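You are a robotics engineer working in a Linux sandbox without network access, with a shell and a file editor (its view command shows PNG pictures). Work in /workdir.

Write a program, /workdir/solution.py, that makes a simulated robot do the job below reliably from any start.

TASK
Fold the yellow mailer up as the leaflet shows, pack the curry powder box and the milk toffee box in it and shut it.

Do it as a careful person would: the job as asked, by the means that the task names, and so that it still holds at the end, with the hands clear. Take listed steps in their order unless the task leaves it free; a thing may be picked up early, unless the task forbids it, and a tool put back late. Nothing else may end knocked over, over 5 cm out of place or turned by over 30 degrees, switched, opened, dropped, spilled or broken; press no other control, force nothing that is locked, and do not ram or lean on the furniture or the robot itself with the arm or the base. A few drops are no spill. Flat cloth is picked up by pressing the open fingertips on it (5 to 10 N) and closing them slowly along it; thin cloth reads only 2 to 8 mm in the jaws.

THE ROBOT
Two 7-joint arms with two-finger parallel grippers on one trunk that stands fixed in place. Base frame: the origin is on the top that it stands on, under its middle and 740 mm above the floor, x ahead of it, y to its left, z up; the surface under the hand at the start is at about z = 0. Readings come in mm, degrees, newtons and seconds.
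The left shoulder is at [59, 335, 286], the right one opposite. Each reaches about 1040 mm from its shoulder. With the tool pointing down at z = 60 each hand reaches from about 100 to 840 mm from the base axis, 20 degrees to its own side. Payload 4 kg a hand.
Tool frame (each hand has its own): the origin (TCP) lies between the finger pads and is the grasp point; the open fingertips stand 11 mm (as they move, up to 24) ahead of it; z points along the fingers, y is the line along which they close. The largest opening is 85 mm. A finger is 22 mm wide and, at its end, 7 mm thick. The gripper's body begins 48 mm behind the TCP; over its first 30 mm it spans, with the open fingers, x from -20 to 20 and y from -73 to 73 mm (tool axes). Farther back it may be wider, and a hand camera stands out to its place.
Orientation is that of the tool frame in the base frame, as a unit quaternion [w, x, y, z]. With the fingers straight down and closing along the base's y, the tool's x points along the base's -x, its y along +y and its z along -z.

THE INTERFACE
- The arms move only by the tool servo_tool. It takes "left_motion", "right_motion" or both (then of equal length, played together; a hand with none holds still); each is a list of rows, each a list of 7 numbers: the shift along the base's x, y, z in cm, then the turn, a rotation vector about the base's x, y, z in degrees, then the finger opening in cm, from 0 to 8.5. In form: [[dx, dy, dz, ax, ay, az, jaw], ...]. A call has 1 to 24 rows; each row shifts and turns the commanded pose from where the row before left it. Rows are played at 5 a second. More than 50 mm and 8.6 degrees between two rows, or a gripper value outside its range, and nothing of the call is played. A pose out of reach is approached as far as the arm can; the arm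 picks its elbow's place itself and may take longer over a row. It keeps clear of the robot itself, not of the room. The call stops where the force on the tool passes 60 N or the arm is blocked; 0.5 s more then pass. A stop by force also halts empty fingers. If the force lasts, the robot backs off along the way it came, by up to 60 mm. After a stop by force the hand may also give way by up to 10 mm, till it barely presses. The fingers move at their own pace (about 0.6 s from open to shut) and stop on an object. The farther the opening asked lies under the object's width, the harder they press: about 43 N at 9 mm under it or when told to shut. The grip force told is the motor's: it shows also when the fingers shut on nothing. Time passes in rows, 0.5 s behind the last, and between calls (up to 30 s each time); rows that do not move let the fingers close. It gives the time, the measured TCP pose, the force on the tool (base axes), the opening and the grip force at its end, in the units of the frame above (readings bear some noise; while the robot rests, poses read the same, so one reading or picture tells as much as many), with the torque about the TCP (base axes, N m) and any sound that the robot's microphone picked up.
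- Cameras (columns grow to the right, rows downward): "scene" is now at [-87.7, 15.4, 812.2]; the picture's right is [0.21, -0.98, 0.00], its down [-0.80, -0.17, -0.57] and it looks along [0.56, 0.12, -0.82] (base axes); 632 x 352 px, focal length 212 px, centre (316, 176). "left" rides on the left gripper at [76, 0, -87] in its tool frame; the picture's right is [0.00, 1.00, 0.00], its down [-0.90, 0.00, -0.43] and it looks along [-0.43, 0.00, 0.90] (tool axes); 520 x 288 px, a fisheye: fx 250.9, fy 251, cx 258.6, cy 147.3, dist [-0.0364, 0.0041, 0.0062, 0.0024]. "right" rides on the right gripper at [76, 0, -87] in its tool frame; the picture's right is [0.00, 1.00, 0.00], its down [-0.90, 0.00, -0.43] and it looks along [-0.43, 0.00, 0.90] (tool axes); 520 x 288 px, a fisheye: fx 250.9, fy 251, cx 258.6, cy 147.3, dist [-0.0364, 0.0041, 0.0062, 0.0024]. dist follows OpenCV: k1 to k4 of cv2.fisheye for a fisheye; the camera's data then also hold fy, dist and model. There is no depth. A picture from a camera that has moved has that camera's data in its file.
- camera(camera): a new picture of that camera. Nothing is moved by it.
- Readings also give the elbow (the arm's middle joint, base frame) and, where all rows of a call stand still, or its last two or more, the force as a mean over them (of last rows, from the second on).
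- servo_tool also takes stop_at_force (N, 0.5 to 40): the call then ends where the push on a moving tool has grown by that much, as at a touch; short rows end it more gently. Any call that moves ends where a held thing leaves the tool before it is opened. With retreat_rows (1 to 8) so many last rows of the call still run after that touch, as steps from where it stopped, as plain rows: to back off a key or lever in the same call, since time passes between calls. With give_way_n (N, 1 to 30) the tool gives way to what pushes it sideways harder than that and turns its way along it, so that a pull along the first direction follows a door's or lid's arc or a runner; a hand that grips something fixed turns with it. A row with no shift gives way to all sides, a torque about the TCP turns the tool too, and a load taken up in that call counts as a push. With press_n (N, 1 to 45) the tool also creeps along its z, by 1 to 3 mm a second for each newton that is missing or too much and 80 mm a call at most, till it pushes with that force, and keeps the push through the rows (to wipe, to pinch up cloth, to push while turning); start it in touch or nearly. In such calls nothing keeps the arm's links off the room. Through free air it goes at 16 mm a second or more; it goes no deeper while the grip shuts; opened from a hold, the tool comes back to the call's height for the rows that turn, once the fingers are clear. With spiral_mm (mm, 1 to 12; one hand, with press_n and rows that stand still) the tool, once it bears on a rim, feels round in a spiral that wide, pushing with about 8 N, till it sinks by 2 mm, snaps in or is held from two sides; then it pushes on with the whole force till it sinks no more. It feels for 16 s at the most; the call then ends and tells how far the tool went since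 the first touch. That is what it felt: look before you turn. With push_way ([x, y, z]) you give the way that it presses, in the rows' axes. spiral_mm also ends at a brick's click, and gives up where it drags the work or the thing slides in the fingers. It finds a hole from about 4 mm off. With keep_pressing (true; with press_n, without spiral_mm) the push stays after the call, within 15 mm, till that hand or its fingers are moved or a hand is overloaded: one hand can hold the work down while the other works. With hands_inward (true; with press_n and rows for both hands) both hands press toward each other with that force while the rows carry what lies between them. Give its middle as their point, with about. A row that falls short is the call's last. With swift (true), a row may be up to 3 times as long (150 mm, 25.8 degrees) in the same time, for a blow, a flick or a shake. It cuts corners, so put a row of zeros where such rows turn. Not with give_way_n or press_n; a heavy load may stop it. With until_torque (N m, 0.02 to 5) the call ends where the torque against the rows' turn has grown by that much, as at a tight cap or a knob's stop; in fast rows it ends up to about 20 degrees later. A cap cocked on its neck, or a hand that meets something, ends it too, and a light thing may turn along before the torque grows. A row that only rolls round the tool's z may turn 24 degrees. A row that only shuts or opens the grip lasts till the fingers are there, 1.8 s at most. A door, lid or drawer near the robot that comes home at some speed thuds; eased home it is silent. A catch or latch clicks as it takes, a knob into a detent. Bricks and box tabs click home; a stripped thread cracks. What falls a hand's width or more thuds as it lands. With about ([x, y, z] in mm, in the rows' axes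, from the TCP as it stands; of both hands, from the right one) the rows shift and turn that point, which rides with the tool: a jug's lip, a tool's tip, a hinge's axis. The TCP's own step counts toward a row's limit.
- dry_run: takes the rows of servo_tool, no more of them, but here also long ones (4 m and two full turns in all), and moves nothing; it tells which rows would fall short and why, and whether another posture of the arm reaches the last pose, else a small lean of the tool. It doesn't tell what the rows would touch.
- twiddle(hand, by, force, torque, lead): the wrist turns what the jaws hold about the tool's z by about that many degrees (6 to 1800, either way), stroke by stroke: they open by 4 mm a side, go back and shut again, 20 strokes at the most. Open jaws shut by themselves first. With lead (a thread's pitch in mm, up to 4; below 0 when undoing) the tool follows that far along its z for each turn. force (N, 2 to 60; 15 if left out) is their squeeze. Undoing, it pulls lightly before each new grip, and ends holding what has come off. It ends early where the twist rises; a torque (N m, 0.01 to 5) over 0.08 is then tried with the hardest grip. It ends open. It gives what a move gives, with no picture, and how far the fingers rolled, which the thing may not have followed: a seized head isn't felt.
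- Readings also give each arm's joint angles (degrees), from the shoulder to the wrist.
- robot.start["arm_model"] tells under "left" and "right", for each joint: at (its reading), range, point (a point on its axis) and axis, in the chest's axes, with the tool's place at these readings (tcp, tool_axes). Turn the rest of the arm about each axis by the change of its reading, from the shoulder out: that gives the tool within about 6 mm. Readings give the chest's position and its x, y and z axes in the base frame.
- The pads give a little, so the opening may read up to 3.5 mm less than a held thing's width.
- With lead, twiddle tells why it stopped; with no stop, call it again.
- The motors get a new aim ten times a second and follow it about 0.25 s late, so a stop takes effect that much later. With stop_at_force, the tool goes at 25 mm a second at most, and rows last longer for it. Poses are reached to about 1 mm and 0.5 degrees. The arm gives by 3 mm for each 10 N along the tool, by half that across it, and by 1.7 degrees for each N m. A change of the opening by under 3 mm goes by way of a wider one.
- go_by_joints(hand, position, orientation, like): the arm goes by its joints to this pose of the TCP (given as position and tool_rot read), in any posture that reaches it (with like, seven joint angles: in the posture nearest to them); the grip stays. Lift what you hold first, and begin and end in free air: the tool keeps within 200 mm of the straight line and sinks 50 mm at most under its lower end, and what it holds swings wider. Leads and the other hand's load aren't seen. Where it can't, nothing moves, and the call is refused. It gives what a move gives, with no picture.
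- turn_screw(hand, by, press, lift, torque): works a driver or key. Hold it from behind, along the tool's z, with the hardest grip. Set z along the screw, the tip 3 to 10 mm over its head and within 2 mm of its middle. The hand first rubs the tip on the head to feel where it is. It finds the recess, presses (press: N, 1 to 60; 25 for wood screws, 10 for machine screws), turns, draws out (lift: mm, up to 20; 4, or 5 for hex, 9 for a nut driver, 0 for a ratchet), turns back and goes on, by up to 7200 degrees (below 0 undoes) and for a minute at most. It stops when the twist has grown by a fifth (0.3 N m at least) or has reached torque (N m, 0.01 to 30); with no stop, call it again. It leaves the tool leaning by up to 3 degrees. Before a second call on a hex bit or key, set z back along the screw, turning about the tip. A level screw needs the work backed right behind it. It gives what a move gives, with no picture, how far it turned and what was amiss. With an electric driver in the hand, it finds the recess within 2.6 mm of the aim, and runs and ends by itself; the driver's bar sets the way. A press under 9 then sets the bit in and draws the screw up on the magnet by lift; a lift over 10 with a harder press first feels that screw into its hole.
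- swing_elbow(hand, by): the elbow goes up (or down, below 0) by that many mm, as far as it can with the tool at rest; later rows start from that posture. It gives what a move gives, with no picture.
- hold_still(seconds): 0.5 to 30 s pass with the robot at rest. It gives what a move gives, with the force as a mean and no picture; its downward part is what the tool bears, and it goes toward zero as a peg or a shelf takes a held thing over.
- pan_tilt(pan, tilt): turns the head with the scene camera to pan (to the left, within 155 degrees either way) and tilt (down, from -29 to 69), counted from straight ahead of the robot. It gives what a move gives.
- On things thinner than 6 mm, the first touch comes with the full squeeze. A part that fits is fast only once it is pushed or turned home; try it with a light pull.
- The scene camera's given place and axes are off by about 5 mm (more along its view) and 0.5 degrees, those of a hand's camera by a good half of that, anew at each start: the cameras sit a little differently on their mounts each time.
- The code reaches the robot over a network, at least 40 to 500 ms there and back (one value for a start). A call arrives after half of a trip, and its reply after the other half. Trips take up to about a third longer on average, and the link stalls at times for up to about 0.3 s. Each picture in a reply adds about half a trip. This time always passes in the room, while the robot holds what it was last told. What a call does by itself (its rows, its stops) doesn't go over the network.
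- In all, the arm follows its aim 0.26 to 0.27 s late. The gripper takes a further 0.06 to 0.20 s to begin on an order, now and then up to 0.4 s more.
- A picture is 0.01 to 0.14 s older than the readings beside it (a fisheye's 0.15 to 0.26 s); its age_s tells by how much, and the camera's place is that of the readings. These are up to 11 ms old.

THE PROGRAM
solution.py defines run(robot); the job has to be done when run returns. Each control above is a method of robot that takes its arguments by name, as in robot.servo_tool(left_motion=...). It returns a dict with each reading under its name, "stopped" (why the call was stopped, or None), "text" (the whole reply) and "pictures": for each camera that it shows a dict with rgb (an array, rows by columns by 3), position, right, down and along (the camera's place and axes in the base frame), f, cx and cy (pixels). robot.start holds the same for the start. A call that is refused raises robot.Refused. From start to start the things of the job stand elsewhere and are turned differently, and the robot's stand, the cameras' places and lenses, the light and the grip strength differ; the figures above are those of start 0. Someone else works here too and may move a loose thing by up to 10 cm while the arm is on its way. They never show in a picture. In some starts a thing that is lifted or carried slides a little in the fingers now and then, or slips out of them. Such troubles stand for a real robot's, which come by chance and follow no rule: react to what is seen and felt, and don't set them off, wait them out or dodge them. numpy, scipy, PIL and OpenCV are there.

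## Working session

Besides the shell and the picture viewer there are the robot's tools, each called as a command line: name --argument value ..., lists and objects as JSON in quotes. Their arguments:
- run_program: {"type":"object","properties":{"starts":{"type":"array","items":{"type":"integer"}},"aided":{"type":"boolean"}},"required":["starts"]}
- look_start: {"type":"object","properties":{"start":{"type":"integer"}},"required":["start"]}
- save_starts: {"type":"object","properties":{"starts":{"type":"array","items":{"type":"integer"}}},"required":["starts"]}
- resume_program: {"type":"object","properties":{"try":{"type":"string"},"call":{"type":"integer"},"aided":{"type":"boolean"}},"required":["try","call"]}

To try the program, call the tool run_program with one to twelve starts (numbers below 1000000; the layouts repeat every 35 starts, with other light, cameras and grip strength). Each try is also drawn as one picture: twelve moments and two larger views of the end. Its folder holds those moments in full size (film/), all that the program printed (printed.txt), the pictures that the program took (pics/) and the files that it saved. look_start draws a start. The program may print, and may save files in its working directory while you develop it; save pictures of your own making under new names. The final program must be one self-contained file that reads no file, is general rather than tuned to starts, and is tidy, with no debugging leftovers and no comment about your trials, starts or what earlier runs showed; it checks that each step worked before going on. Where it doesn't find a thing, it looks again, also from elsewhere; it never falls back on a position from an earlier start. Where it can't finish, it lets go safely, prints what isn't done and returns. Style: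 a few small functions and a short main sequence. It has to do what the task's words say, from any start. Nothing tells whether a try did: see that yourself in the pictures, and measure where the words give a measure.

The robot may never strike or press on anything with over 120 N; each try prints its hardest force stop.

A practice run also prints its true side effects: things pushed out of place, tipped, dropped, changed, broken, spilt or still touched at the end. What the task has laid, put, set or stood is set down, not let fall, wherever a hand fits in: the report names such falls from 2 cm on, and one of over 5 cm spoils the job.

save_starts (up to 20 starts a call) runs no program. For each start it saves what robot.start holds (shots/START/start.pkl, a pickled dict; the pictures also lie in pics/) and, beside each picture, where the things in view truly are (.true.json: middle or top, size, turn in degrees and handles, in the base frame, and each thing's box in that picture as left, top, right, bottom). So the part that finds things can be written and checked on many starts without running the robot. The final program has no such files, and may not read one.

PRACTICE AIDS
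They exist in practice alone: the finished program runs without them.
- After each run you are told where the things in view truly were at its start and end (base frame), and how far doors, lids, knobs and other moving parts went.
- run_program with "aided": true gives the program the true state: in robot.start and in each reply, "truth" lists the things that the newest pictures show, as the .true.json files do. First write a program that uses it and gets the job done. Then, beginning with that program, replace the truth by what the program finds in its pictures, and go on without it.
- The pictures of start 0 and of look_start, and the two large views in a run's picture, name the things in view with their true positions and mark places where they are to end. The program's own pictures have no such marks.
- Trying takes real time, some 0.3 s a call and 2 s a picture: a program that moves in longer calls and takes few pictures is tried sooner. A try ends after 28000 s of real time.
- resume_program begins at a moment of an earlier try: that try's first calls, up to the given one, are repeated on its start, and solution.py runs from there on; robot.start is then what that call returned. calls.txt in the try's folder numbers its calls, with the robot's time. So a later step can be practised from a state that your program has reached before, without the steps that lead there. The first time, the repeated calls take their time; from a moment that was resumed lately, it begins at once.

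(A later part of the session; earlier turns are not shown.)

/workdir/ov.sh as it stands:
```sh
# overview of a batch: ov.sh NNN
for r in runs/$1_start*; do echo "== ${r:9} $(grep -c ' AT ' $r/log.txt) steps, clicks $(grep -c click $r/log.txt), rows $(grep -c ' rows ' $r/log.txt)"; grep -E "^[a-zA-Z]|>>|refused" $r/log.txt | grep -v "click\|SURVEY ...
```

```bash
cd /workdir; cat src/dev.py; for s in 44 51 58 68 36; do echo "#### $s"; tail -45 runs/089_start$s/log.txt | cut -c1-170 | grep -v "joints\|camera" | tail -28; done
```

```text
# ================================================================ DEV ONLY
import pickle, sys, time, traceback, builtins
np.set_printoptions(precision=0, suppress=True, linewidth=200)
_log = open('log.txt', 'w')
def print(*a): _log.write(' '.join(' '.join(map(str, a)).split()).replace('[ ', '[').replace('. ', ' ').replace('.]', ']') + '\n'); _log.flush()
TN = {'front wall': 'front', 'back wall': 'back', 'lid': 'lid', 'tuck flap': 'tuck'}
for _s, _w in ((1, 'right'), (-1, 'left')):
    TN.update({f'{_w} {a}': (b, _s) for a, b in (('front ear', 'front ear'), ('back ear', 'back ear'), ('outer wall', 'outer'), ('wall top', 'top'), ('inner wall', 'inner'), ('lid wing', 'wing'))})
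def short(k): return {'front': 'F', 'back': 'B', 'lid': 'L', 'tuck': 'T'}[k] if isinstance(k, str) else ''.join(w[0] for w in k[0].split()) + '+-'[k[1] < 0]
class Spy:
    def __init__(s, r):
        s.r = r; s.start = r.start; s.n = 0; s.T = {}; s.shown = {}; s.job = None; s.seen = {}; s.note(r.start); s.lastm = None; s.pics = []; s.looked = {}
    def note(s, r):
        if 'truth' not in r: return
        s.seen = {t['name']: t for t in r.get('truth', [])}; s.T.update(s.seen)
    def tfolds(s, seen=None):
        return {TN[n[14:]]: t['now'] for n, t in (s.seen if seen is None else seen).items() if n[14:] in TN and n.startswith('yellow') and 'now' in t}
    def tplace(s, n='yellow mailer'):
        m = s.T[n]; return vec(*m['centre'][:2], m['yaw'])
    def __getattr__(s, name):
        f = getattr(s.r, name)
        if not callable(f) or name == 'Refused': return f
        def call(**kw):
            try: r = f(**kw)
            except s.r.Refused as e: print('   refused', name, str(e)[:80]); raise
            s.n += 1; s.note(r)
            if name == 'dry_run' and 'short' in r['text']: print('   dry:', r['text'][:110])
            if name in ('camera', 'dry_run'): return r
            fr = sys._getframe(1); names = []
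            while fr and len(names) < 10: names.append(fr.f_code.co_name); fr = fr.f_back
            if 'swing' in names and name == 'servo_tool': names = ['rows']
            names = [n for n in names if n not in ('move', 'shift', '<lambda>', 'call', 'swing', 'follow', 'go', 'try_to_go', 'by_joints', 'push')]
            if names[0] == 'view': names[0] = 'travel'
            j = s.job; old = j.reading; j.reading = r
            o = f"{s.n} {names[0]}"
            for h in HANDS:
                if h + '_motion' in kw or kw.get('hand') == h:
                    H = j.hands[h]; jw = H.jaw; H.jaw = min(85, float(H.read('opening'))); p = H.pose(); H.jaw = jw
                    o += f" {h[0].upper()}{p[:3]}" + (f"{np.r_[p[3:5], wrap(p[5])]}" if names[0] == 'travel' else f" f{H.force()}") + (f" j{p[6]:.1f}" if .5 < p[6] < 84 else '')
            if 'leant' in r['text']: o += ' elb' + str([vec(*r[h + '_elbow']) for h in HANDS])
            j.reading = old; ch = ''
            for k, v in s.tfolds().items():
                if abs(v - s.shown.get(k, 0)) > 2: s.shown[k] = v; ch += f' {short(k)}={v:.0f}'
            m = s.seen.get('yellow mailer')
            if m:
                e = placed(inverse(j.place), vec(*m['centre'])); e = np.r_[e[:2], wrap(m['yaw'] - j.place[2]), m['tilt']]
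                if s.lastm is None or np.abs(e - s.lastm).max() > 1.6: ch += f' m{e}'; s.lastm = e
            if ch or names[0] not in ('travel', 'park', 'grip', 'pry', 'lift_lid', 'press', 'raise_elbow') or VERBOSE or 'stopped in' in r['text'] and 'limit' in r['text']: print(o, '|' + ch)
            for l in r['text'].split('\n'):
                if l.strip() and not l.startswith(('time:', 'left_', 'right_', 'chest', 'head pan', 'left joints', 'right joints', 'stops so far', 'hardest')) and 'as much as was asked' not in l and 'touch' not in l[:40] and 'left the tool' not in l and name != 'swing_elbow': print('   >>', l[:150])
            return r
        return call
VERBOSE, STOP, FAILS = False, 99, 2
def pack_pic(p): return {k: v for k, v in dict(p, rgb=cv2.imencode('.png', p['rgb'])[1], **dict(zip(('position', 'right', 'down', 'along'), p['given']))).items() if k not in ('red', 'yellow', 'bright', 'chroma', 'open_chroma', 'hidden', 'against')}
_picture, _look, _find, _survey, _learn = Job.picture, Job.look, Job.find_good, Job.survey, Eyes.learn
def picture(job, camera):
    p = _picture(job, camera); spy = job.robot; spy.looked.update(spy.seen)
    spy.pics.append(dict(pack_pic(p), balls={h: H.balls() for h, H in job.hands.items()}, poses={h: H.measured() for h, H in job.hands.items()})); return p
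def learn(eyes, fit): eyes.last = fit; _learn(eyes, fit)
def look(job, hand):
    spy = job.robot; spy.pics, spy.looked = [], {}; before = dict(place=job.place, folds=dict(job.folds)); t = time.process_time(); aided = 'yellow mailer' in spy.T
    try: out = _look(job, hand)
    finally: pickle.dump(dict(before, pics=spy.pics, tplace=spy.tplace() if aided else job.place, tfolds=spy.tfolds(spy.looked) if aided else job.folds, tilt=spy.T['yellow mailer']['tilt'] if aided else 0), open(f'look{spy.n:04d}.pkl', 'wb'))
    tf = spy.tfolds(spy.looked); e = placed(inverse(job.place), spy.tplace() * (1, 1, 0)) + (0, 0, wrap(spy.tplace()[2] - job.place[2])) if aided else ORIGIN; spy.lastm = np.r_[e, 0]
    wrong = ' '.join(f'!{short(k)}={v:.0f}' for (k, u), fixed in zip(job.folds.items(), settled(job.eyes.last.state)) for v in [tf.get(k, u)] if abs(v - u) > (5 if isinstance(k, str) else 15 if fixed else 10))
    print(spy.n, 'LOOK', job.place, ' '.join(f'{short(k)}={v:.0f}' for k, v in job.folds.items() if abs(v) > 5), '| v%d s%.2f %ds e(%.1f,%.1f,%.1f)' % (sum(p['camera'] != 'scene' for p in spy.pics), job.eyes.last.share(), time.process_time() - t, *e), wrong, '!PLACE' * int(norm(e[:2]) > 3 or abs(e[2]) > 1.5))
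    return out
def find_good(job, good, hand):
    spy = job.robot; spy.pics = []; d = _find(job, good, hand); t = spy.tplace(good.name) if good.name in spy.T else job.goods[good]
    pickle.dump(dict(pics={hand.name: spy.pics[0]}, good=good.name, tplace=t), open(f'good{spy.n:03d}.pkl', 'wb'))
    print(spy.n, 'GOOD', good.name[:5], job.goods[good], 'M', placed(inverse(job.place), job.goods[good])[:2], 'moved %.0f' % d, 'e(%.1f,%.1f)' % tuple(placed(inverse(t), job.goods[good])[:2])); return d
def survey(job):
    _survey(job); print('SURVEY', job.place, *job.goods.values(), *[job.robot.tplace(g.name) for g in GOODS if g.name in job.robot.T])
Job.picture, Job.look, Job.find_good, Job.survey, Eyes.learn = picture, look, find_good, survey, learn
_settle = Job.settle
def settle(job, step, failed_at):
    if len(failed_at) >= FAILS or step.name == STOP: raise SystemExit
    save(job); t = time.process_time(); out = _settle(job, step, failed_at); save(job)
    print(f'{job.robot.n} AT', step.name.split()[0][:4], step.name.split()[-1], job.place, out[0] if not isinstance(out[0], Good) else '', out[1].name, *[w[0][3:6] for w in out[2]], f't={job.reading["time"]:.0f} cpu={time.process_time()-t:.0f}'); return out
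def save(job):
    pickle.dump(dict(n=job.robot.n, place=job.place, folds=job.folds, goods={g.name: p for g, p in job.goods.items()}, room=(job.room.table, job.room.heights), jaws={h: H.jaw for h, H in job.hands.items()}, T=job.robot.T, mounts=(job.eyes.mounts, job.eyes.certainty, job.eyes.tried)), open(f'state{job.robot.n:03d}.pkl', 'wb'))
Job.settle = settle
_init, _run = Job.__init__, run
def init(job, robot):
    _init(job, robot); robot.job = job
    if RESUME:
        S = pickle.load(open(RESUME, 'rb')); robot.n = S['n']; robot.T = {**S['T'], **robot.T}
        job.place, job.folds, job.room = S['place'], S['folds'], Room(*S['room']); job.goods = {g: S['goods'][g.name] for g in GOODS if g.name in S['goods']}; robot.shown = dict(job.folds); job.packed = len(job.goods) < 2
        if S['mounts'] is not None: job.eyes.mounts, job.eyes.certainty, job.eyes.tried = S['mounts']
        for h, H in job.hands.items(): H.jaw = S['jaws'][h]
        job.survey = lambda: None
Job.__init__ = init
def run(robot):
    try: _run(Spy(robot))
    except SystemExit: pass
    except Exception: _log.write(traceback.format_exc()); _log.flush()
    print('END cpu', round(time.process_time()))
#### 44
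1184 slide L[-75 -1 30] f[-1 -2 3] j3.2 | m[-25 -13 -105 0]
1186 slide L[-1 -53 82] f[1 0 2] j50.0 | m[-3 -4 0 0]
1196 LOOK [371 453 -547] F=90 B=83 T=45 fe+=90 be+=90 w+=92 o+=89 t+=82 i+=97 fe-=90 be-=90 w-=96 o-=89 t-=82 i-=97 | v2 s0.82 0s e(0.9,0.1,-0.1)
1196 AT shut lid [371 453 -547] 1 left [30 40 90] [0 51 180] [0 0 135] [0 -15 270] t=2378 cpu=7
1206 shut_lid R[1 62 15] f[0 1 0] | m[1 -3 -0 0]
1211 nudge_goods L[36 -16 31] f[-0 0 0] |
1212 touch L[36 -16 24] f[0 0 0] |
1214 nudge_goods L[35 -1 23] f[0 -2 4] |
1215 nudge_goods L[34 -1 32] f[0 0 -1] |
1216 nudge_goods L[36 -16 89] f[1 1 1] |
1217 nudge_goods L[-34 -16 31] f[0 -0 -1] |
1218 touch L[-36 -16 23] f[0 -0 1] |
1220 nudge_goods L[-36 -1 23] f[0 -2 3] |
1221 nudge_goods L[-36 0 31] f[0 -1 -1] |
1222 nudge_goods L[-34 -16 90] f[0 1 0] |
1227 LOOK [371 455 -547] F=89 B=83 T=45 fe+=90 be+=90 w+=92 o+=89 t+=82 i+=97 fe-=90 be-=90 w-=96 o-=89 t-=82 i-=97 | v1 s0.79 0s e(1.1,-0.1,-0.4)
1232 shut_lid L[-0 -8 89] f[0 -1 5] j47.5 | T=122 B=91 L=48 t+=88 m[-0 3 -0 0]
1233 shut_lid L[-0 -12 78] f[1 -3 6] j53.3 | T=116 L=59
1234 shut_lid L[-0 -16 68] f[0 -2 9] j62.0 | L=78 T=100
1235 touch L[-0 -16 67] f[2 -4 6] j61.5 | L=81
1237 shut_lid L[1 -15 89] f[-0 0 0] j58.7 | L=70 T=104 m[1 1 1 0]
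1239 grip L[1 -18 83] f[-0 -1 -0] | B=83 L=90 T=88 m[1 -2 -5 0]
1242 touch L[-0 -25 60] f[0 -0 1] | L=99 T=79
1244 press_lid L[1 -25 90] f[-0 0 0] |
1245 let_go R[1 64 23] f[0 0 1] |
1246 let_go R[3 63 84] f[1 0 -0] | m[2 -5 -6 0]
1261 LOOK [372 461 -553] F=103 B=82 L=100 T=75 fe+=90 be+=90 w+=92 o+=89 t+=82 i+=97 fe-=90 be-=90 w-=96 o-=89 t-=82 i-=97 | v2 s0.70 1s e(1.4,1.1,0.1) !F=90
END cpu 135
#### 51
1225 LOOK [476 398 522] F=90 B=84 T=44 fe+=90 be+=90 w+=97 o+=89 t+=82 i+=97 fe-=90 be-=90 w-=94 o-=89 t-=82 i-=97 | v2 s0.84 1s e(-0.3,-1.2,0.1)
1225 AT shut lid [476 398 522] 1 left [30 40 90] [0 52 180] [0 0 135] [0 -15 270] t=2766 cpu=8
1235 shut_lid R[0 63 14] f[-0 -0 0] |
1240 nudge_goods L[36 -17 30] f[0 -0 1] |
1241 touch L[36 -16 23] f[0 -1 0] |
1243 nudge_goods L[36 -2 24] f[1 -2 3] |
1244 nudge_goods L[35 -0 32] f[1 0 -1] |
1245 nudge_goods L[35 -16 91] f[-1 -0 1] |
1246 nudge_goods L[-34 -16 29] f[1 0 0] |
1247 touch L[-34 -16 23] f[0 0 1] |
1249 nudge_goods L[-35 -1 23] f[1 -1 3] |
1250 nudge_goods L[-34 1 31] f[0 0 0] |
1251 nudge_goods L[-35 -17 90] f[-0 -0 1] |
1257 LOOK [476 397 522] F=89 B=85 T=45 fe+=90 be+=90 w+=97 o+=89 t+=82 i+=97 fe-=90 be-=90 w-=94 o-=89 t-=82 i-=97 | v1 s0.81 0s e(-0.1,-1.6,0.2)
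1262 shut_lid L[-2 -9 90] f[-1 -3 3] j47.0 | T=119 B=90 L=51 m[-1 1 0 0]
1263 shut_lid L[-0 -11 79] f[-2 -2 7] j53.8 | T=117 L=58
1264 shut_lid L[1 -14 70] f[1 -1 10] j63.0 | L=75 T=107
1265 touch L[1 -16 68] f[2 -2 9] j62.1 | T=104
1267 shut_lid L[1 -14 91] f[-0 0 -1] j61.6 | L=66
1269 grip L[-2 -20 90] f[-3 -3 9] j33.3 | T=119 L=70 m[-1 2 -2 5]
1270 travel L[-5 -23 92][-0 -2 151] j33.3 | L=64 m[3 2 -17 0]
1271 travel L[-6 -26 94][-0 -1 137] j33.3 | m[7 -4 -31 0]
1272 touch L[-7 -29 72] f[0 -0 1] j24.2 | B=83 L=93 T=86 i-=91 m[8 -6 -30 0]
1274 press_lid L[-6 -29 100] f[0 0 -1] |
1275 let_go R[10 64 18] f[-0 0 0] |
1276 let_go R[10 64 85] f[0 0 1] | m[5 -11 -28 0]
1292 LOOK [474 408 494] F=96 B=83 L=93 T=79 fe+=90 be+=90 w+=97 o+=89 t+=82 i+=97 fe-=90 be-=90 w-=94 o-=89 t-=82 i-=97 | v2 s0.80 2s e(-0.2,-0.9,0.2) !F=90 !T=86
END cpu 135
#### 58
1218 slide L[-0 -52 83] f[-0 -0 0] j49.5 | m[0 -0 -0 0]
1228 LOOK [211 -59 299] F=90 B=83 T=43 fe+=90 be+=90 w+=94 o+=89 t+=82 i+=97 fe-=90 be-=90 w-=95 o-=89 t-=82 i-=97 | v2 s0.85 0s e(-1.1,0.7,0.1)
1228 AT shut lid [211 -59 299] 1 left [40 30 90] [0 52 0] [0 0 0] [0 -15 270] t=2541 cpu=7
1236 shut_lid R[1 63 14] f[-0 1 -0] | m[-1 -1 0 0]
1243 nudge_goods L[36 -16 30] f[0 -0 -0] |
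1244 touch L[35 -16 24] f[0 0 1] |
1246 nudge_goods L[36 -1 23] f[-0 -3 5] |
1247 nudge_goods L[35 -1 33] f[-0 0 0] |
1248 nudge_goods L[35 -16 89] f[-0 1 -0] |
1249 nudge_goods L[-34 -17 30] f[-0 -1 0] |
1250 touch L[-35 -16 22] f[-1 -1 1] |
1251 grip L[-34 -16 22] f[-1 1 4] | i+=91
1252 nudge_goods L[-35 -0 22] f[0 -1 3] |
1253 nudge_goods L[-35 -0 32] f[0 0 0] |
1254 nudge_goods L[-34 -16 90] f[1 -0 0] |
1260 LOOK [209 -60 298] F=90 B=83 T=44 fe+=90 be+=90 w+=94 o+=89 t+=82 i+=97 fe-=90 be-=90 w-=95 o-=89 t-=82 i-=97 | v1 s0.74 0s e(-1.1,0.5,0.5)
1265 shut_lid L[1 -10 89] f[-0 -4 3] j47.1 | T=117 B=90 L=56 m[-1 4 1 0]
1266 shut_lid L[0 -9 79] f[-0 -3 7] j52.8 | L=59
1267 shut_lid L[0 -15 70] f[-1 -1 8] j61.8 | L=76 T=102
1268 touch L[1 -16 67] f[-1 -4 8] j61.2 | L=80 T=98
1270 shut_lid L[1 -14 89] f[-0 -0 0] j59.5 | L=72 T=104
1272 grip L[1 -17 85] f[-0 -0 1] | B=83 L=87 T=90 m[-1 0 -0 0]
1274 touch L[0 -25 60] f[1 -1 2] | L=99 T=79
1276 press_lid L[0 -25 90] f[1 0 0] |
1277 let_go R[1 66 19] f[-0 1 0] |
1278 let_go R[1 66 85] f[-1 0 0] | m[-1 -3 -0 0]
1292 LOOK [206 -62 297] F=90 B=83 L=101 T=88 fe+=90 be+=90 w+=94 o+=89 t+=82 i+=97 fe-=90 be-=90 w-=95 o-=89 t-=82 i-=97 | v2 s0.73 1s e(-1.1,1.1,0.6) !T=79
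END cpu 117
#### 68
1402 nudge_goods R[36 -1 33] f[0 0 -0] |
1403 nudge_goods R[35 -18 91] f[1 -0 0] |
1404 nudge_goods R[-35 -11 30] f[-1 -1 0] |
1405 touch R[-35 -13 23] f[-0 0 1] |
1407 nudge_goods R[-35 2 22] f[-2 -3 6] |
1408 nudge_goods R[-35 5 30] f[0 -1 -0] |
1409 nudge_goods R[-35 -17 92] f[1 0 0] |
1415 LOOK [314 -458 -1] F=89 B=83 T=44 fe+=90 be+=90 w+=93 o+=89 t+=82 i+=97 fe-=90 be-=90 w-=97 o-=89 t-=82 i-=97 | v1 s0.79 0s e(-0.4,-0.9,0.3)
1420 shut_lid R[1 -10 91] f[-0 -2 4] j47.6 | T=118 B=90 L=50 m[1 2 0 0]
1421 shut_lid R[0 -11 78] f[-0 -4 7] j52.8 | L=60
1422 shut_lid R[0 -15 70] f[-1 -3 11] j61.0 | L=76 T=107
1423 touch R[1 -17 68] f[-1 -3 8] j60.5 | T=100
1425 shut_lid R[2 -14 92] f[-1 -1 -1] j58.9 | L=66 T=106
1427 grip R[1 -18 91] f[-3 -2 11] j26.1 | T=122 L=72 m[1 1 0 7]
1428 travel R[2 -21 93][-0 -3 0] j26.1 | L=68 m[2 1 0 5]
1429 travel R[2 -25 93][-0 -2 0] j26.4 | L=64 i+=91 m[2 1 0 1]
1430 touch R[4 -31 76] f[0 -10 7] j13.8 | B=83 T=97 L=89
1431 grip R[4 -30 77] f[-1 1 1] | T=89
1433 press_lid R[5 -32 105] f[0 -1 0] |
1434 let_go L[-0 67 20] f[-1 -1 0] |
1435 let_go L[-1 68 86] f[-0 1 -0] | m[3 -2 2 0]
1436 rows L[137 230 396] f[1 0 -1] |
1451 LOOK [318 -459 1] F=96 B=82 L=89 T=85 fe+=90 be+=90 w+=93 o+=89 t+=82 i+=97 fe-=90 be-=90 w-=97 o-=89 t-=82 i-=97 | v2 s0.73 2s e(-0.9,-0.9,0.2) !F=90
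1451 AT pres home [318 -459 1] 1 right [0 0 0] t=3196 cpu=0
1456 touch R[-1 -25 60] f[-0 -1 1] | L=99 T=79
1458 press_lid R[0 -25 90] f[-0 0 -0] | L=97 T=82
1468 LOOK [318 -458 1] F=90 B=83 L=97 T=76 fe+=90 be+=90 w+=93 o+=89 t+=82 i+=97 fe-=90 be-=90 w-=97 o-=89 t-=82 i-=97 | v2 s0.74 1s e(-0.8,-1.9,0.2) !T=82
END cpu 145
#### 36
1056 slide L[-37 -38 31] f[-1 1 6] j3.5 | m[-1 -1 -45 0]
1058 slide L[1 -53 83] f[0 1 -0] j50.0 | m[-0 -1 0 0]
1068 LOOK [225 -8 304] F=90 B=82 T=42 fe+=90 be+=90 w+=98 o+=89 t+=82 i+=97 fe-=90 be-=90 w-=93 o-=89 t-=82 i-=97 | v2 s0.86 0s e(0.9,0.7,0.2)
1068 AT shut lid [225 -8 304] 1 left [40 30 90] [0 52 0] [0 0 0] [0 -15 270] t=2083 cpu=8
1077 shut_lid R[0 63 14] f[0 1 -1] | m[1 -2 0 0]
1084 nudge_goods L[35 -16 30] f[0 0 0] |
1085 touch L[35 -16 24] f[-1 -1 1] |
1087 nudge_goods L[36 -2 24] f[-0 -3 6] |
1088 nudge_goods L[35 -0 32] f[1 -0 -1] |
1089 nudge_goods L[36 -16 90] f[-0 0 -0] |
1090 nudge_goods L[-36 -16 29] f[0 1 -1] |
1091 touch L[-36 -16 23] f[-0 0 0] |
1093 nudge_goods L[-35 -0 23] f[0 -2 4] |
1094 nudge_goods L[-35 0 32] f[0 0 0] |
1095 nudge_goods L[-35 -16 90] f[-0 1 -1] |
1096 travel L[-23 -22 237][0 -15 -31] | t-=88
1101 LOOK [223 -9 304] F=91 B=82 T=43 fe+=90 be+=90 w+=98 o+=89 t+=82 i+=97 fe-=90 be-=90 w-=93 o-=89 t-=82 i-=97 | v1 s0.84 0s e(1.4,0.6,-0.0)
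1106 shut_lid L[1 -8 94] f[-0 -1 4] j44.6 | T=121 B=91 L=46 i+=98 t+=81 m[2 3 -0 0]
1107 shut_lid L[0 -10 78] f[-1 -2 7] j53.6 | T=116 L=58
1108 shut_lid L[0 -16 68] f[-0 -2 8] j61.4 | L=79 T=99
1109 touch L[1 -18 64] f[-1 -4 5] j51.5 | L=89 T=90
1112 shut_lid L[1 -18 96] f[0 0 -1] j60.0 |
1116 touch L[0 -25 60] f[-1 0 1] | L=92 T=88
1118 press_lid L[-0 -25 91] f[-0 -0 0] |
1119 let_go R[0 66 21] f[0 0 0] |
1120 let_go R[-0 66 84] f[-1 -0 -1] |
1134 LOOK [225 -8 304] F=89 B=90 L=88 T=85 fe+=90 be+=90 w+=98 o+=89 t+=82 i+=97 fe-=90 be-=90 w-=93 o-=89 t-=82 i-=97 | v2 s0.80 1s e(1.2,0.7,-0.6)
END cpu 112
```

```bash
cd /workdir; for r in runs/089_start*; do echo "#### $r"; grep -E " (shut_lid|touch|press_lid|grip) " $r/log.txt | tail -9 | grep -v nudge | cut -c1-90 | grep "L=\|B=" ; done; ./ov.sh 089 110 | grep -v "^[0-9]* LOOK"
```

```text
#### runs/089_start35
1361 shut_lid L[-0 -9 90] f[-0 -3 2] j47.0 | T=118 B=91 L=50 t+=87 m[0 4 -0 0]
1362 shut_lid L[-0 -10 79] f[-1 -3 7] j52.7 | L=58
1363 shut_lid L[1 -16 68] f[-0 -3 4] j62.1 | L=80 T=98 m[1 2 -0 0]
1364 touch L[1 -15 68] f[0 0 -1] j72.5 | L=84 T=95 t-=88 i-=91
1366 shut_lid L[1 -14 86] f[0 0 1] j62.1 | L=82 T=97
1370 touch L[-0 -25 60] f[-2 2 11] | L=92 T=88
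#### runs/089_start36
1106 shut_lid L[1 -8 94] f[-0 -1 4] j44.6 | T=121 B=91 L=46 i+=98 t+=81 m[2 3 -0 0]
1107 shut_lid L[0 -10 78] f[-1 -2 7] j53.6 | T=116 L=58
1108 shut_lid L[0 -16 68] f[-0 -2 8] j61.4 | L=79 T=99
1109 touch L[1 -18 64] f[-1 -4 5] j51.5 | L=89 T=90
1116 touch L[0 -25 60] f[-1 0 1] | L=92 T=88
#### runs/089_start37
1144 shut_lid L[1 -10 90] f[0 -4 3] j47.6 | B=90 T=118 L=58 m[-0 4 0 0]
1146 shut_lid L[0 -16 69] f[-1 -4 7] j60.7 | L=78 T=100
1147 touch L[0 -15 69] f[1 -0 1] j75.1 | L=75 m[0 1 1 0]
1149 shut_lid L[1 -14 93] f[0 0 0] j59.0 | L=68 T=105 m[0 3 0 0]
1153 touch L[-0 -25 60] f[-2 2 11] | L=91 T=88
#### runs/089_start41
1271 shut_lid L[-0 -10 90] f[0 -3 3] j47.2 | B=90 T=115 L=58 m[0 4 0 0]
1272 shut_lid L[-1 -9 78] f[-0 -3 4] j52.2 | L=61
1273 shut_lid L[1 -15 67] f[-3 -1 5] j64.6 | L=80 T=97 m[1 2 0 0]
1274 touch L[1 -16 65] f[-1 -3 7] j61.7 | L=84 T=95 t-=88
1280 touch L[-0 -25 60] f[-1 1 9] | L=92 T=88
#### runs/089_start44
1232 shut_lid L[-0 -8 89] f[0 -1 5] j47.5 | T=122 B=91 L=48 t+=88 m[-0 3 -0 0]
1233 shut_lid L[-0 -12 78] f[1 -3 6] j53.3 | T=116 L=59
1234 shut_lid L[-0 -16 68] f[0 -2 9] j62.0 | L=78 T=100
1235 touch L[-0 -16 67] f[2 -4 6] j61.5 | L=81
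1237 shut_lid L[1 -15 89] f[-0 0 0] j58.7 | L=70 T=104 m[1 1 1 0]
1239 grip L[1 -18 83] f[-0 -1 -0] | B=83 L=90 T=88 m[1 -2 -5 0]
1242 touch L[-0 -25 60] f[0 -0 1] | L=99 T=79
#### runs/089_start50
1487 shut_lid L[-0 -10 90] f[-0 -5 3] j47.6 | B=90 T=116 L=62 m[-1 5 -0 1]
1488 shut_lid L[-0 -10 77] f[0 -4 1] j52.6 | L=71
1489 shut_lid L[0 -14 70] f[-0 -2 7] j60.9 | L=77 T=106
1490 touch L[0 -17 67] f[0 -3 7] j57.5 | L=83 T=99 i+=91
1493 shut_lid L[0 -16 98] f[0 0 -0] j59.1 | L=80 T=98 m[-1 2 -0 0]
1497 touch L[1 -26 60] f[-1 1 10] | L=92 T=88
#### runs/089_start51
1262 shut_lid L[-2 -9 90] f[-1 -3 3] j47.0 | T=119 B=90 L=51 m[-1 1 0 0]
1263 shut_lid L[-0 -11 79] f[-2 -2 7] j53.8 | T=117 L=58
1264 shut_lid L[1 -14 70] f[1 -1 10] j63.0 | L=75 T=107
1267 shut_lid L[1 -14 91] f[-0 0 -1] j61.6 | L=66
1269 grip L[-2 -20 90] f[-3 -3 9] j33.3 | T=119 L=70 m[-1 2 -2 5]
1272 touch L[-7 -29 72] f[0 -0 1] j24.2 | B=83 L=93 T=86 i-=91 m[8 -6 -30 0]
#### runs/089_start54
1689 shut_lid R[1 -12 79] f[1 -2 6] j53.0 | T=113 B=89 L=62 t-=86 i+=93 m[-0 2 0 0]
1690 shut_lid R[0 -16 70] f[2 -2 9] j61.6 | L=78 T=100
1691 touch R[0 -18 64] f[-1 -0 3] j59.2 | L=88 T=91 i-=94
1697 touch R[-1 -24 60] f[-1 1 2] | L=92 T=88
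#### runs/089_start55
1313 shut_lid L[-1 -10 91] f[0 -3 3] j48.0 | T=116 B=91 L=53 m[-0 4 0 0]
1314 shut_lid L[-0 -9 79] f[-1 -4 7] j53.3 | T=118 L=57
1315 shut_lid L[0 -16 69] f[0 -1 6] j64.5 | L=78 T=102 t+=78 m[-0 1 0 0]
1316 touch L[0 -17 68] f[-1 -2 4] j59.4 | L=81 T=97
1318 shut_lid L[-1 -14 86] f[-1 -1 1] j61.9 | L=75 T=101
1322 touch L[0 -25 60] f[-1 2 9] | L=92 T=88
#### runs/089_start57
1253 shut_lid L[0 -9 94] f[-0 -3 3] j43.5 | T=119 B=90 L=52 m[-2 3 -0 0]
1254 shut_lid L[-0 -9 78] f[1 -3 7] j52.7 | L=59
1255 shut_lid L[-0 -17 67] f[0 -3 7] j61.2 | L=81 T=98 t+=87
1257 touch L[-0 -17 65] f[-0 -3 2] j58.8 | L=86 T=94
1264 touch L[0 -25 61] f[1 -1 2] | L=93 T=87
#### runs/089_start58
1265 shut_lid L[1 -10 89] f[-0 -4 3] j47.1 | T=117 B=90 L=56 m[-1 4 1 0]
1266 shut_lid L[0 -9 79] f[-0 -3 7] j52.8 | L=59
1267 shut_lid L[0 -15 70] f[-1 -1 8] j61.8 | L=76 T=102
1268 touch L[1 -16 67] f[-1 -4 8] j61.2 | L=80 T=98
1270 shut_lid L[1 -14 89] f[-0 -0 0] j59.5 | L=72 T=104
1272 grip L[1 -17 85] f[-0 -0 1] | B=83 L=87 T=90 m[-1 0 -0 0]
1274 touch L[0 -25 60] f[1 -1 2] | L=99 T=79
#### runs/089_start68
1422 shut_lid R[0 -15 70] f[-1 -3 11] j61.0 | L=76 T=107
1425 shut_lid R[2 -14 92] f[-1 -1 -1] j58.9 | L=66 T=106
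1427 grip R[1 -18 91] f[-3 -2 11] j26.1 | T=122 L=72 m[1 1 0 7]
1430 touch R[4 -31 76] f[0 -10 7] j13.8 | B=83 T=97 L=89
1456 touch R[-1 -25 60] f[-0 -1 1] | L=99 T=79
1458 press_lid R[0 -25 90] f[-0 0 -0] | L=97 T=82
== start35 20 steps, clicks 2, rows 16
>> stopped in row 15 (right hand): the force on the tool passed its limit at 60 N (the readings are from after
packing: the curry powder box slipped out of the fingers
bending a wing: the wing jammed
== start36 17 steps, clicks 2, rows 23
== start37 17 steps, clicks 2, rows 5
== start41 19 steps, clicks 2, rows 9
folding an ear: the ear jammed
== start44 17 steps, clicks 2, rows 6
>> stopped (right hand): the force on the tool passed its limit at 60 N (the readings are from after the stop)
folding an ear: the milk toffee box slipped out of the fingers
== start50 18 steps, clicks 2, rows 41
== start51 19 steps, clicks 2, rows 4
>> right hand out of reach, approached as far as the arm can: row 15 (row 15: joint 7 at its end (1 is at the 
folding an ear: the right hand fell short: joint 7 at its end (1 is at the shoulder)
>> right hand out of reach, approached as far as the arm can: row 1 (row 1: joint 7 at its end (1 is at the sh
folding an ear: the right hand fell short: joint 7 at its end (1 is at the shoulder)
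>> right hand out of reach, approached as far as the arm can: row 1 (row 1: joint 7 at its end (1 is at the sh
== start54 19 steps, clicks 2, rows 39
shutting the lid: the lid jammed
after shutting the lid: the left hand fell short: there is no free way
shutting the lid: the fingers missed the front wall
== start55 21 steps, clicks 2, rows 9
packing: the curry powder box slipped out of the fingers
bending a wing: the wing jammed
== start57 20 steps, clicks 2, rows 8
bending a wing: the wing jammed
== start58 20 steps, clicks 2, rows 32
>> stopped in row 1 (left hand): the force on the tool passed its limit at 60 N (the readings are from after t
bending a wing: the wing jammed
== start68 18 steps, clicks 2, rows 24
```

```bash
cd /workdir; for s in 35 55 57 58; do echo "#### $s"; grep -n -B14 -A3 "wing jammed" runs/089_start$s/log.txt | cut -d- -f2- | cut -c1-165; done
```

```text
#### 35
1060 bend_wing L[-119 36 171] f[0 -1 0] |
1062 let_go R[44 -51 47] f[-0 -1 -1] j26.6 |
1063 let_go R[43 -52 84] f[-0 -1 0] j26.6 |
1078 LOOK [425 328 285] F=89 B=84 fe+=90 be+=90 o+=89 t+=82 i+=97 fe-=90 be-=90 w-=95 o-=89 t-=82 i-=97 | v2 s0.78 2s e(-2.2,-0.2,0.2)
1083 pinch_front L[1 -52 30] f[0 -1 2] j2.9 |
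1084 slide L[68 -15 30] f[-0 0 -0] j2.9 | m[18 -8 78 0]
1085 slide L[71 -6 30] f[-0 -0 0] j2.9 | m[19 -8 89 0]
1087 slide L[-0 -51 85] f[-0 -0 1] j50.1 | m[-3 1 0 0]
1097 LOOK [422 307 375] F=90 B=84 fe+=90 be+=90 o+=89 t+=82 i+=97 fe-=90 be-=90 w-=95 o-=89 t-=82 i-=97 | v2 s0.80 0s e(0.4,0.7,0.5)
1097 AT bend wing [422 307 375] 1 left [-22 0 180] [-2 19 30] t=2148 cpu=4
1106 pinch_front R[-25 -52 39] f[1 -0 0] j3.0 | w-=91
1111 LOOK [422 307 375] F=88 B=84 fe+=90 be+=90 o+=89 t+=82 i+=97 fe-=90 be-=90 w-=92 o-=89 t-=82 i-=97 | v1 s0.80 0s e(-0.1,0.1,0.2)
1116 bend_wing L[88 32 94] f[2 2 1] | w+=42 t-=91 L=20 B=91 m[-6 -0 0 1]
1117 bend_wing L[103 82 87] f[0 -1 -1] | w+=24 L=6
364:bending a wing: the wing jammed
1119 let_go R[-31 -52 46] f[0 0 0] j26.7 |
1120 let_go R[-31 -53 83] f[-1 0 -0] j26.7 |
1135 LOOK [417 304 375] F=91 B=91 L=7 fe+=90 be+=90 w+=25 o+=89 t+=82 i+=97 fe-=90 be-=90 w-=91 o-=89 t-=82 i-=97 | v2 s0.77 1s e(0.5,1.4,-0.2)
#### 55
961 touch R[-35 1 16] f[-1 -0 0] j47.8 |
962 pack_good R[-35 7 18] f[-0 -0 -1] j47.8 |
964 release R[-35 7 103] f[0 1 -1] j55.2 |
969 GOOD milk [395 314 120] M [-37 6] moved 2 e(0.7,-0.2)
977 LOOK [360 301 210] F=90 B=83 fe+=90 be+=90 o+=90 t+=82 i+=97 fe-=90 be-=90 w-=-6 o-=90 t-=82 i-=97 | v2 s0.77 0s e(1.2,0.4,-0.1)
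981 pinch_front R[-0 -52 31] f[0 -0 2] j2.7 |
982 slide R[29 -47 30] f[0 2 2] j3.3 | m[-20 -32 75 0]
984 slide R[1 -52 84] f[-0 -0 -0] j49.9 | m[1 1 -0 0]
994 LOOK [361 340 285] F=89 B=84 T=-5 fe+=90 be+=90 o+=90 t+=82 i+=97 fe-=90 be-=90 w-=-7 o-=90 t-=82 i-=97 | v2 s0.78 1s e(0.1,-0.5,-0.1)
994 AT bend wing [361 340 285] -1 left [15 0 0] [2 24 150] t=2170 cpu=7
999 pinch_front R[46 -51 41] f[0 0 0] j2.5 |
1004 LOOK [362 341 285] F=90 B=84 fe+=90 be+=90 o+=90 t+=82 i+=97 fe-=90 be-=90 w-=-7 o-=90 t-=82 i-=97 | v1 s0.74 0s e(1.2,-0.2,-0.1)
1010 bend_wing L[-84 34 97] f[-1 3 2] | w-=20 L=23 m[4 -6 2 0]
1011 bend_wing L[-104 83 85] f[0 -0 -0] | w-=10 B=91 L=4 m[5 -4 -0 0]
329:bending a wing: the wing jammed
1013 let_go R[50 -54 47] f[0 1 -0] j26.6 |
1014 let_go R[51 -54 84] f[-0 0 -0] j26.6 |
1030 LOOK [360 337 285] F=91 B=93 fe+=90 be+=90 o+=90 t+=82 i+=97 fe-=90 be-=90 w-=9 o-=90 t-=82 i-=97 | v2 s0.78 1s e(1.7,-1.7,0.5)
#### 57
906 release L[-34 6 111] f[-0 -1 -1] j55.3 |
911 GOOD milk [351 289 26] M [-35 9] moved 2 e(-3.7,2.1)
918 LOOK [343 325 -243] F=91 B=84 fe+=90 be+=90 o+=90 t+=82 i+=97 fe-=90 be-=90 o-=89 t-=82 i-=97 | v2 s0.81 0s e(-1.6,-1.7,0.1)
923 pinch_front L[-1 -52 29] f[-1 -1 0] j2.9 |
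924 slide L[-32 29 31] f[1 -2 6] j2.9 | m[20 33 -83 0]
925 slide L[-33 36 31] f[2 1 0] j2.9 | m[19 34 -90 0]
927 slide L[-1 -53 84] f[0 -0 1] j50.0 | m[2 1 0 0]
937 LOOK [303 327 -333] F=90 B=85 fe+=90 be+=90 o+=90 t+=82 i+=97 fe-=90 be-=90 o-=89 t-=82 i-=97 | v2 s0.79 0s e(0.6,-1.6,0.2)
937 AT bend wing [303 327 -333] 1 left [-10 0 180] [-2 24 30] t=1891 cpu=5
947 pinch_front R[-44 -52 41] f[-1 -0 2] j2.9 |
952 LOOK [302 328 -333] F=90 B=85 fe+=90 be+=90 o+=90 t+=82 i+=97 fe-=90 be-=90 o-=89 t-=82 i-=97 | v1 s0.80 0s e(0.6,-1.4,0.4)
955 travel L[260 160 318][-24 6 -34] | t+=90
957 bend_wing L[88 30 95] f[1 3 1] | w+=34 L=21 B=91 m[-5 -4 0 1]
958 bend_wing L[101 83 86] f[-1 -1 -1] | w+=20 L=3
318:bending a wing: the wing jammed
960 let_go R[-49 -53 47] f[-0 -1 -0] j26.8 |
961 let_go R[-49 -54 84] f[-1 1 0] j26.8 |
976 LOOK [298 324 -333] F=92 B=92 fe+=90 be+=90 w+=20 o+=90 t+=82 i+=97 fe-=90 be-=90 o-=89 t-=82 i-=97 | v2 s0.77 1s e(0.8,-1.7,-0.0)
#### 58
908 pack_good R[-34 7 17] f[-0 1 -1] j47.8 |
910 release R[-34 7 104] f[-0 -1 -0] j55.3 |
915 GOOD milk [257 26 106] M [-35 8] moved 2 e(1.5,-0.7)
922 LOOK [221 25 196] F=90 B=85 fe+=90 be+=90 o+=90 t+=82 i+=97 fe-=90 be-=90 o-=90 t-=82 i-=97 | v2 s0.84 0s e(-0.2,-0.5,0.4)
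931 pinch_front L[-1 -52 30] f[-2 1 0] j2.7 |
932 slide L[-12 -49 30] f[1 1 1] j2.7 | m[1 0 -16 0]
934 slide L[0 -51 84] f[-0 0 0] j50.3 | m[-0 0 -1 0]
944 LOOK [220 23 180] F=90 B=84 fe+=90 be+=90 o+=90 t+=82 i+=97 fe-=90 be-=90 o-=90 t-=82 i-=97 | v2 s0.80 0s e(-1.3,-2.0,-0.3)
944 AT bend wing [220 23 180] -1 right [10 0 0] [2 24 150] t=1892 cpu=4
948 rows L[45 -51 87] f[1 0 -0] j32.8 |
950 pinch_front L[45 -51 40] f[0 -1 -0] j2.6 | m[-1 -0 -0 0]
956 LOOK [220 22 180] F=89 B=84 fe+=90 be+=90 o+=90 t+=82 i+=97 fe-=90 be-=90 o-=90 t-=82 i-=97 | v1 s0.78 0s e(-0.2,-1.3,-0.0)
963 bend_wing R[-84 33 96] f[-0 3 1] | w-=23 i+=89 L=22 B=91 m[3 -6 1 1]
964 bend_wing R[-104 83 86] f[-0 0 -1] | w-=12 L=3 m[4 -4 -0 1]
330:bending a wing: the wing jammed
966 let_go L[49 -55 47] f[-1 0 1] j26.7 |
967 let_go L[50 -55 85] f[-0 -1 0] j26.7 |
983 LOOK [215 25 180] F=91 B=91 fe+=90 be+=90 o+=90 t+=82 i+=97 fe-=90 be-=90 w-=13 o-=90 t-=82 i-=97 | v2 s0.80 1s e(-1.0,-1.1,-0.1)
```

```bash
cd /workdir; for s in 35 44 58; do echo "#### $s"; grep -n -B12 -A8 "passed its limit" runs/089_start$s/log.txt | cut -d- -f2- | cut -c1-150; done
```

```text
#### 35
344 let_go R[-142 -31 66] f[-0 -0 -0] | m[4 -20 -8 0]
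359 LOOK [470 382 43] F=79 B=84 L=12 be+=-11 fe-=-40 be-=-11 | v2 s0.89 2s e(0.5,1.5,-0.1) !F=85 !fe+=-42
364 pinch_front L[0 -51 29] f[0 -0 0] j2.9 | F=90 B=82
365 slide L[40 -31 31] f[0 -0 -0] j2.9 | m[15 14 30 1]
367 slide L[0 -52 83] f[1 -0 0] j50.1 | m[1 0 -0 0]
377 LOOK [470 401 73] F=89 B=82 L=12 fe+=-42 be+=-10 fe-=-43 be-=-10 | v2 s0.92 0s e(1.5,0.9,0.0)
377 AT fold ear [470 401 73] ('front ear', 1) left [-30 0 225] [0 -25 270] t=700 cpu=6
386 hold_down R[-36 -9 13] f[-1 1 -0] |
387 touch R[-35 -9 8] f[-1 -1 1] |
389 grip R[-30 -10 7] f[-11 3 28] | m[6 -1 0 0]
394 LOOK [473 406 73] F=89 B=82 L=13 fe+=-42 be+=-9 fe-=-42 be-=-10 | v1 s0.92 0s e(1.5,0.8,-0.1)
399 fold_ear L[87 -23 36] f[1 -0 0] | fe+=113 F=83 m[-2 2 -0 0]
147:>> stopped in row 15 (right hand): the force on the tool passed its limit at 60 N (the readings are from after the stop); the commanded pose is no
400 grip R[-30 -9 7] f[-12 2 27] | fe+=117 m[1 1 -0 0]
401 fold_ear L[60 -37 37] f[1 1 0] | fe+=166 F=80
402 fold_ear L[61 -17 38] f[1 1 -0] | fe+=139
403 fold_ear L[70 -17 94] f[-0 0 0] | fe+=85
404 let_go R[-30 -10 7] f[-7 2 23] |
405 let_go R[-33 -8 64] f[0 -1 1] |
420 LOOK [472 404 73] F=81 B=81 L=12 fe+=86 be+=-10 fe-=-42 be-=-10 | v2 s0.85 1s e(1.4,0.5,0.1)
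420 AT fold ear [472 404 73] ('back ear', 1) left [-20 0 225] [31 -6 325] t=779 cpu=1
#### 44
83 drag L[194 -67 3] f[-2 4 11] j63.2 | m[17 -3 -18 0]
84 slide L[193 -13 19] f[0 1 1] j62.1 | m[2 -3 -1 0]
90 LOOK [545 456 -184] | v1 s0.89 0s e(0.8,-0.1,-0.0)
95 touch L[181 7 3] f[-0 0 1] j62.0 |
97 drag L[198 -27 3] f[-2 3 11] j64.2 | m[20 13 -12 0]
98 slide L[189 -5 13] f[-0 0 1] j62.0 | m[5 -10 2 0]
104 LOOK [525 444 -196] | v1 s0.89 0s e(0.9,0.6,-0.1)
104 AT fold wall [525 444 -196] -1 left [20 30 45] [0 0 -90] [-10 -20 180] t=206 cpu=14
113 hold_down R[10 22 13] f[0 0 -0] |
114 touch R[10 23 10] f[-1 -1 1] |
115 grip R[9 19 9] f[1 6 15] | m[1 -3 -0 0]
116 grip R[9 16 9] f[2 11 28] | m[-0 -6 -0 0]
41:>> stopped (right hand): the force on the tool passed its limit at 60 N (the readings are from after the stop); the commanded pose is now the measu
118 rows R[8 8 9] f[3 9 24] | m[-2 -13 -0 0]
123 LOOK [532 456 -196] | v1 s0.86 0s e(2.2,-0.5,0.1)
128 touch L[-25 -131 -0] f[0 0 2] |
134 pry L[-24 -124 3] f[-1 -12 -1] | F=2
136 pry L[-23 -123 9] f[-2 -15 -0] | F=9
137 pry L[-24 -122 16] f[-3 -15 1] | F=14
138 pry L[-23 -120 21] f[-2 -15 1] | F=20
139 pry L[-23 -118 27] f[-1 -15 3] | F=26
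#### 58
655 touch R[-233 -25 -0] f[-0 1 1] |
663 pry R[-224 -25 11] f[-10 -0 1] | i-=5 t-=5
664 pry R[-223 -25 17] f[-8 -1 1] | i-=8 t-=8
665 pry R[-221 -25 23] f[-8 -1 2] | i-=11 t-=11
666 pry R[-218 -25 29] f[-9 -1 3] | i-=14 t-=14
667 pry R[-215 -25 34] f[-7 -1 3] | i-=19
668 pry R[-212 -25 39] f[-9 -1 4] | i-=25
669 pry R[-206 -25 44] f[-4 -1 3] | i-=33
670 pry R[-201 -25 47] f[-3 -0 1] | i-=39 t-=16
671 pry R[-229 -25 53] f[-0 -0 0] | i-=15 t-=3
676 raise_side R[-167 -5 35] f[-1 1 0] j50.8 | i-=27 t-=10 o-=6
677 grip R[-163 -5 33] f[1 1 0] j2.9 | i-=40 t-=15 o-=9
244:>> stopped in row 1 (left hand): the force on the tool passed its limit at 60 N (the readings are from after the stop); the commanded pose is now 
680 raise_side R[-108 -5 85] f[-1 1 0] j2.9 | i-=18 t-=4 o-=72 fe-=87
681 grip R[-109 -5 85] f[-0 -0 -1] j29.7 | i-=21 o-=63
682 raise_side R[-108 -6 126] f[-0 -0 0] j29.7 | fe-=82
683 let_go L[34 -3 5] f[-0 -1 10] |
684 let_go L[33 -4 81] f[-1 -1 0] |
685 park L[163 -177 214] f[1 1 -0] | o-=37
698 LOOK [243 74 105] F=88 B=87 fe+=90 be+=90 o+=90 t+=82 i+=97 fe-=82 be-=88 o-=37 i-=22 | v2 s0.79 0s e(-1.0,-1.5,0.2)
707 pinch_front L[-0 -52 31] f[-1 0 0] j2.8 |
```

```bash
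cd /workdir; for r in runs/089_start*; do echo "#### $r"; grep -E "AT (bend|lean)| bend_wing |jammed" $r/log.txt | grep -v "flap" | cut -c1-100 | awk '/AT/{n=0} {n++; if(n<=2 || /jam/) print}' ; done | head -120
```

```text
#### runs/089_start35
1034 AT bend wing [424 329 285] -1 left [10 0 0] [2 19 150] t=1993 cpu=3
1056 bend_wing L[-55 30 91] f[-1 -1 0] | w-=150 B=90 m[1 2 -1 0]
1097 AT bend wing [422 307 375] 1 left [-22 0 180] [-2 19 30] t=2148 cpu=4
1116 bend_wing L[88 32 94] f[2 2 1] | w+=42 t-=91 L=20 B=91 m[-6 -0 0 1]
bending a wing: the wing jammed
1153 AT lean back [418 340 300] -1 left [15 0 0] [-0 -8 -180] t=2276 cpu=5
1213 AT bend wing [279 278 390] 1 left [-17 0 180] [-2 19 60] t=2422 cpu=5
1235 bend_wing L[55 34 94] f[1 -0 -0] | w+=145
#### runs/089_start36
882 AT bend wing [208 12 168] -1 right [10 0 0] [2 19 150] t=1673 cpu=3
899 bend_wing R[-55 31 92] f[-2 -1 -1] | w-=150 B=89 m[2 1 -2 0]
939 AT bend wing [208 33 319] 1 right [-17 0 180] [-2 19 60] t=1792 cpu=5
961 bend_wing R[55 35 92] f[2 -1 -1] | w+=145
#### runs/089_start37
927 AT bend wing [407 335 288] -1 left [10 0 0] [2 19 150] t=1847 cpu=4
946 bend_wing L[-55 31 91] f[-1 -0 -0] | w-=150 m[1 2 -1 0]
987 AT bend wing [407 314 378] 1 left [-17 0 180] [-2 19 60] t=1983 cpu=4
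1006 bend_wing L[55 34 93] f[2 -2 -0] | w+=156
#### runs/089_start41
folding an ear: the ear jammed
918 AT lean back [397 333 -146] 1 right [-10 0 180] [15 0 180] t=1788 cpu=0
1048 AT bend wing [402 330 -71] -1 left [10 0 0] [-3 19 180] t=2066 cpu=6
1068 bend_wing L[-56 34 92] f[-2 -1 1] | w-=144 t+=89 L=-3 i-=90
1109 AT bend wing [399 308 19] 1 left [-17 0 180] [3 19 0] t=2202 cpu=5
1128 bend_wing L[56 36 94] f[2 -2 0] | w+=150 L=-3 m[-2 4 1 0]
#### runs/089_start44
1011 AT bend wing [342 306 -338] 1 left [-10 0 180] [-2 19 60] t=1953 cpu=5
1031 bend_wing L[55 31 93] f[3 -1 -0] | w+=149 t+=90 m[-4 3 2 0]
1071 AT bend wing [420 347 -412] -1 left [17 0 0] [-3 19 180] t=2089 cpu=4
1091 bend_wing L[-57 34 93] f[-2 -1 -1] | w-=145 i+=90 L=-3 m[5 1 -2 1]
#### runs/089_start50
1105 AT lean back [281 248 21] 1 left [-10 0 180] [-0 0 0] t=2275 cpu=3
1262 AT bend wing [279 253 22] 1 left [-10 0 180] [-2 24 30] t=2600 cpu=5
1283 bend_wing L[55 34 93] f[1 -1 -0] | w+=146 i+=88 m[-2 0 1 0]
1324 AT bend wing [280 234 66] -1 right [17 0 0] [-3 19 120] t=2750 cpu=4
1341 bend_wing R[-55 34 94] f[-2 -0 0] | w-=153 B=89
#### runs/089_start51
1045 AT bend wing [481 320 283] -1 left [10 0 0] [2 19 120] t=2321 cpu=7
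1065 bend_wing L[-55 31 92] f[-1 -1 -0] | w-=151 m[2 2 -1 0]
1106 AT bend wing [460 298 373] 1 left [-22 0 180] [-2 19 0] t=2472 cpu=5
1125 bend_wing L[56 34 93] f[1 -1 0] | w+=150 L=-2 i+=88 m[-3 3 1 0]
#### runs/089_start54
1212 AT lean back [373 -280 -63] -1 left [10 0 0] [-15 -1 -0] t=2494 cpu=4
1341 AT bend wing [261 -194 -32] -1 left [10 0 0] [2 24 150] t=2786 cpu=6
1363 bend_wing L[-55 35 94] f[-1 -1 -0] | w-=146 m[1 -0 -1 0]
1402 AT bend wing [282 -168 -47] 1 right [-17 0 180] [3 19 0] t=2944 cpu=5
1417 bend_wing R[55 36 92] f[1 -1 0] | w+=146 t+=89 t-=89 L=-3
shutting the lid: the lid jammed
#### runs/089_start55
782 AT lean back [400 340 210] 1 right [-10 0 180] [15 1 180] t=1726 cpu=2
994 AT bend wing [361 340 285] -1 left [15 0 0] [2 24 150] t=2170 cpu=7
1010 bend_wing L[-84 34 97] f[-1 3 2] | w-=20 L=23 m[4 -6 2 0]
bending a wing: the wing jammed
1030 AT lean back [360 337 285] -1 left [15 0 0] [-0 -4 -180] t=2249 cpu=0
1089 AT bend wing [401 378 300] -1 left [10 0 0] [2 19 120] t=2389 cpu=6
1109 bend_wing L[-55 30 94] f[-2 -1 0] | w-=149 m[3 1 -1 0]
1150 AT bend wing [304 342 390] 1 left [-10 0 180] [-2 24 30] t=2544 cpu=5
1170 bend_wing L[54 36 94] f[3 -1 -0] | w+=147
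#### runs/089_start57
798 AT lean back [345 326 -243] -1 right [10 0 0] [-15 0 0] t=1601 cpu=2
937 AT bend wing [303 327 -333] 1 left [-10 0 180] [-2 24 30] t=1891 cpu=5
957 bend_wing L[88 30 95] f[1 3 1] | w+=34 L=21 B=91 m[-5 -4 0 1]
bending a wing: the wing jammed
976 AT lean back [298 324 -333] 1 left [-15 0 180] [-0 -2 0] t=1980 cpu=0
1034 AT bend wing [340 285 -333] 1 left [-15 0 180] [-2 19 0] t=2106 cpu=5
1054 bend_wing L[55 29 94] f[1 -2 1] | w+=150 i+=91
1100 AT bend wing [358 349 -423] -1 left [17 0 0] [2 24 120] t=2263 cpu=4
1116 bend_wing L[-54 37 95] f[-0 -0 -0] | w-=147 m[2 2 -1 0]
#### runs/089_start58
792 AT lean back [220 29 196] 1 right [-15 0 180] [-0 1 -180] t=1578 cpu=2
944 AT bend wing [220 23 180] -1 right [10 0 0] [2 24 150] t=1892 cpu=4
963 bend_wing R[-84 33 96] f[-0 3 1] | w-=23 i+=89 L=22 B=91 m[3 -6 1 1]
bending a wing: the wing jammed
1005 AT lean back [215 -16 225] -1 right [15 0 0] [-0 -2 -180] t=2026 cpu=3
1046 AT bend wing [215 -16 225] -1 left [10 0 0] [-3 19 150] t=2106 cpu=0
1063 bend_wing L[-56 34 93] f[-2 0 -1] | w-=144 t+=89 L=-3 m[0 1 -1 0]
1105 AT bend wing [214 2 315] 1 right [-17 0 180] [3 19 30] t=2251 cpu=5
1120 bend_wing R[55 36 93] f[0 -1 0] | w+=147 L=-4 t-=88 i-=91 B=87
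#### runs/089_start68
1177 AT bend wing [275 332 43] 1 left [-22 0 180] [-2 19 30] t=2509 cpu=4
1192 bend_wing L[55 32 91] f[2 -1 0] | w+=145 i+=89
1268 AT bend wing [314 -305 148] -1 right [22 0 0] [2 19 150] t=2759 cpu=6
1283 bend_wing R[-55 33 92] f[-2 -0 0] | w-=146 m[2 1 -1 0]
```

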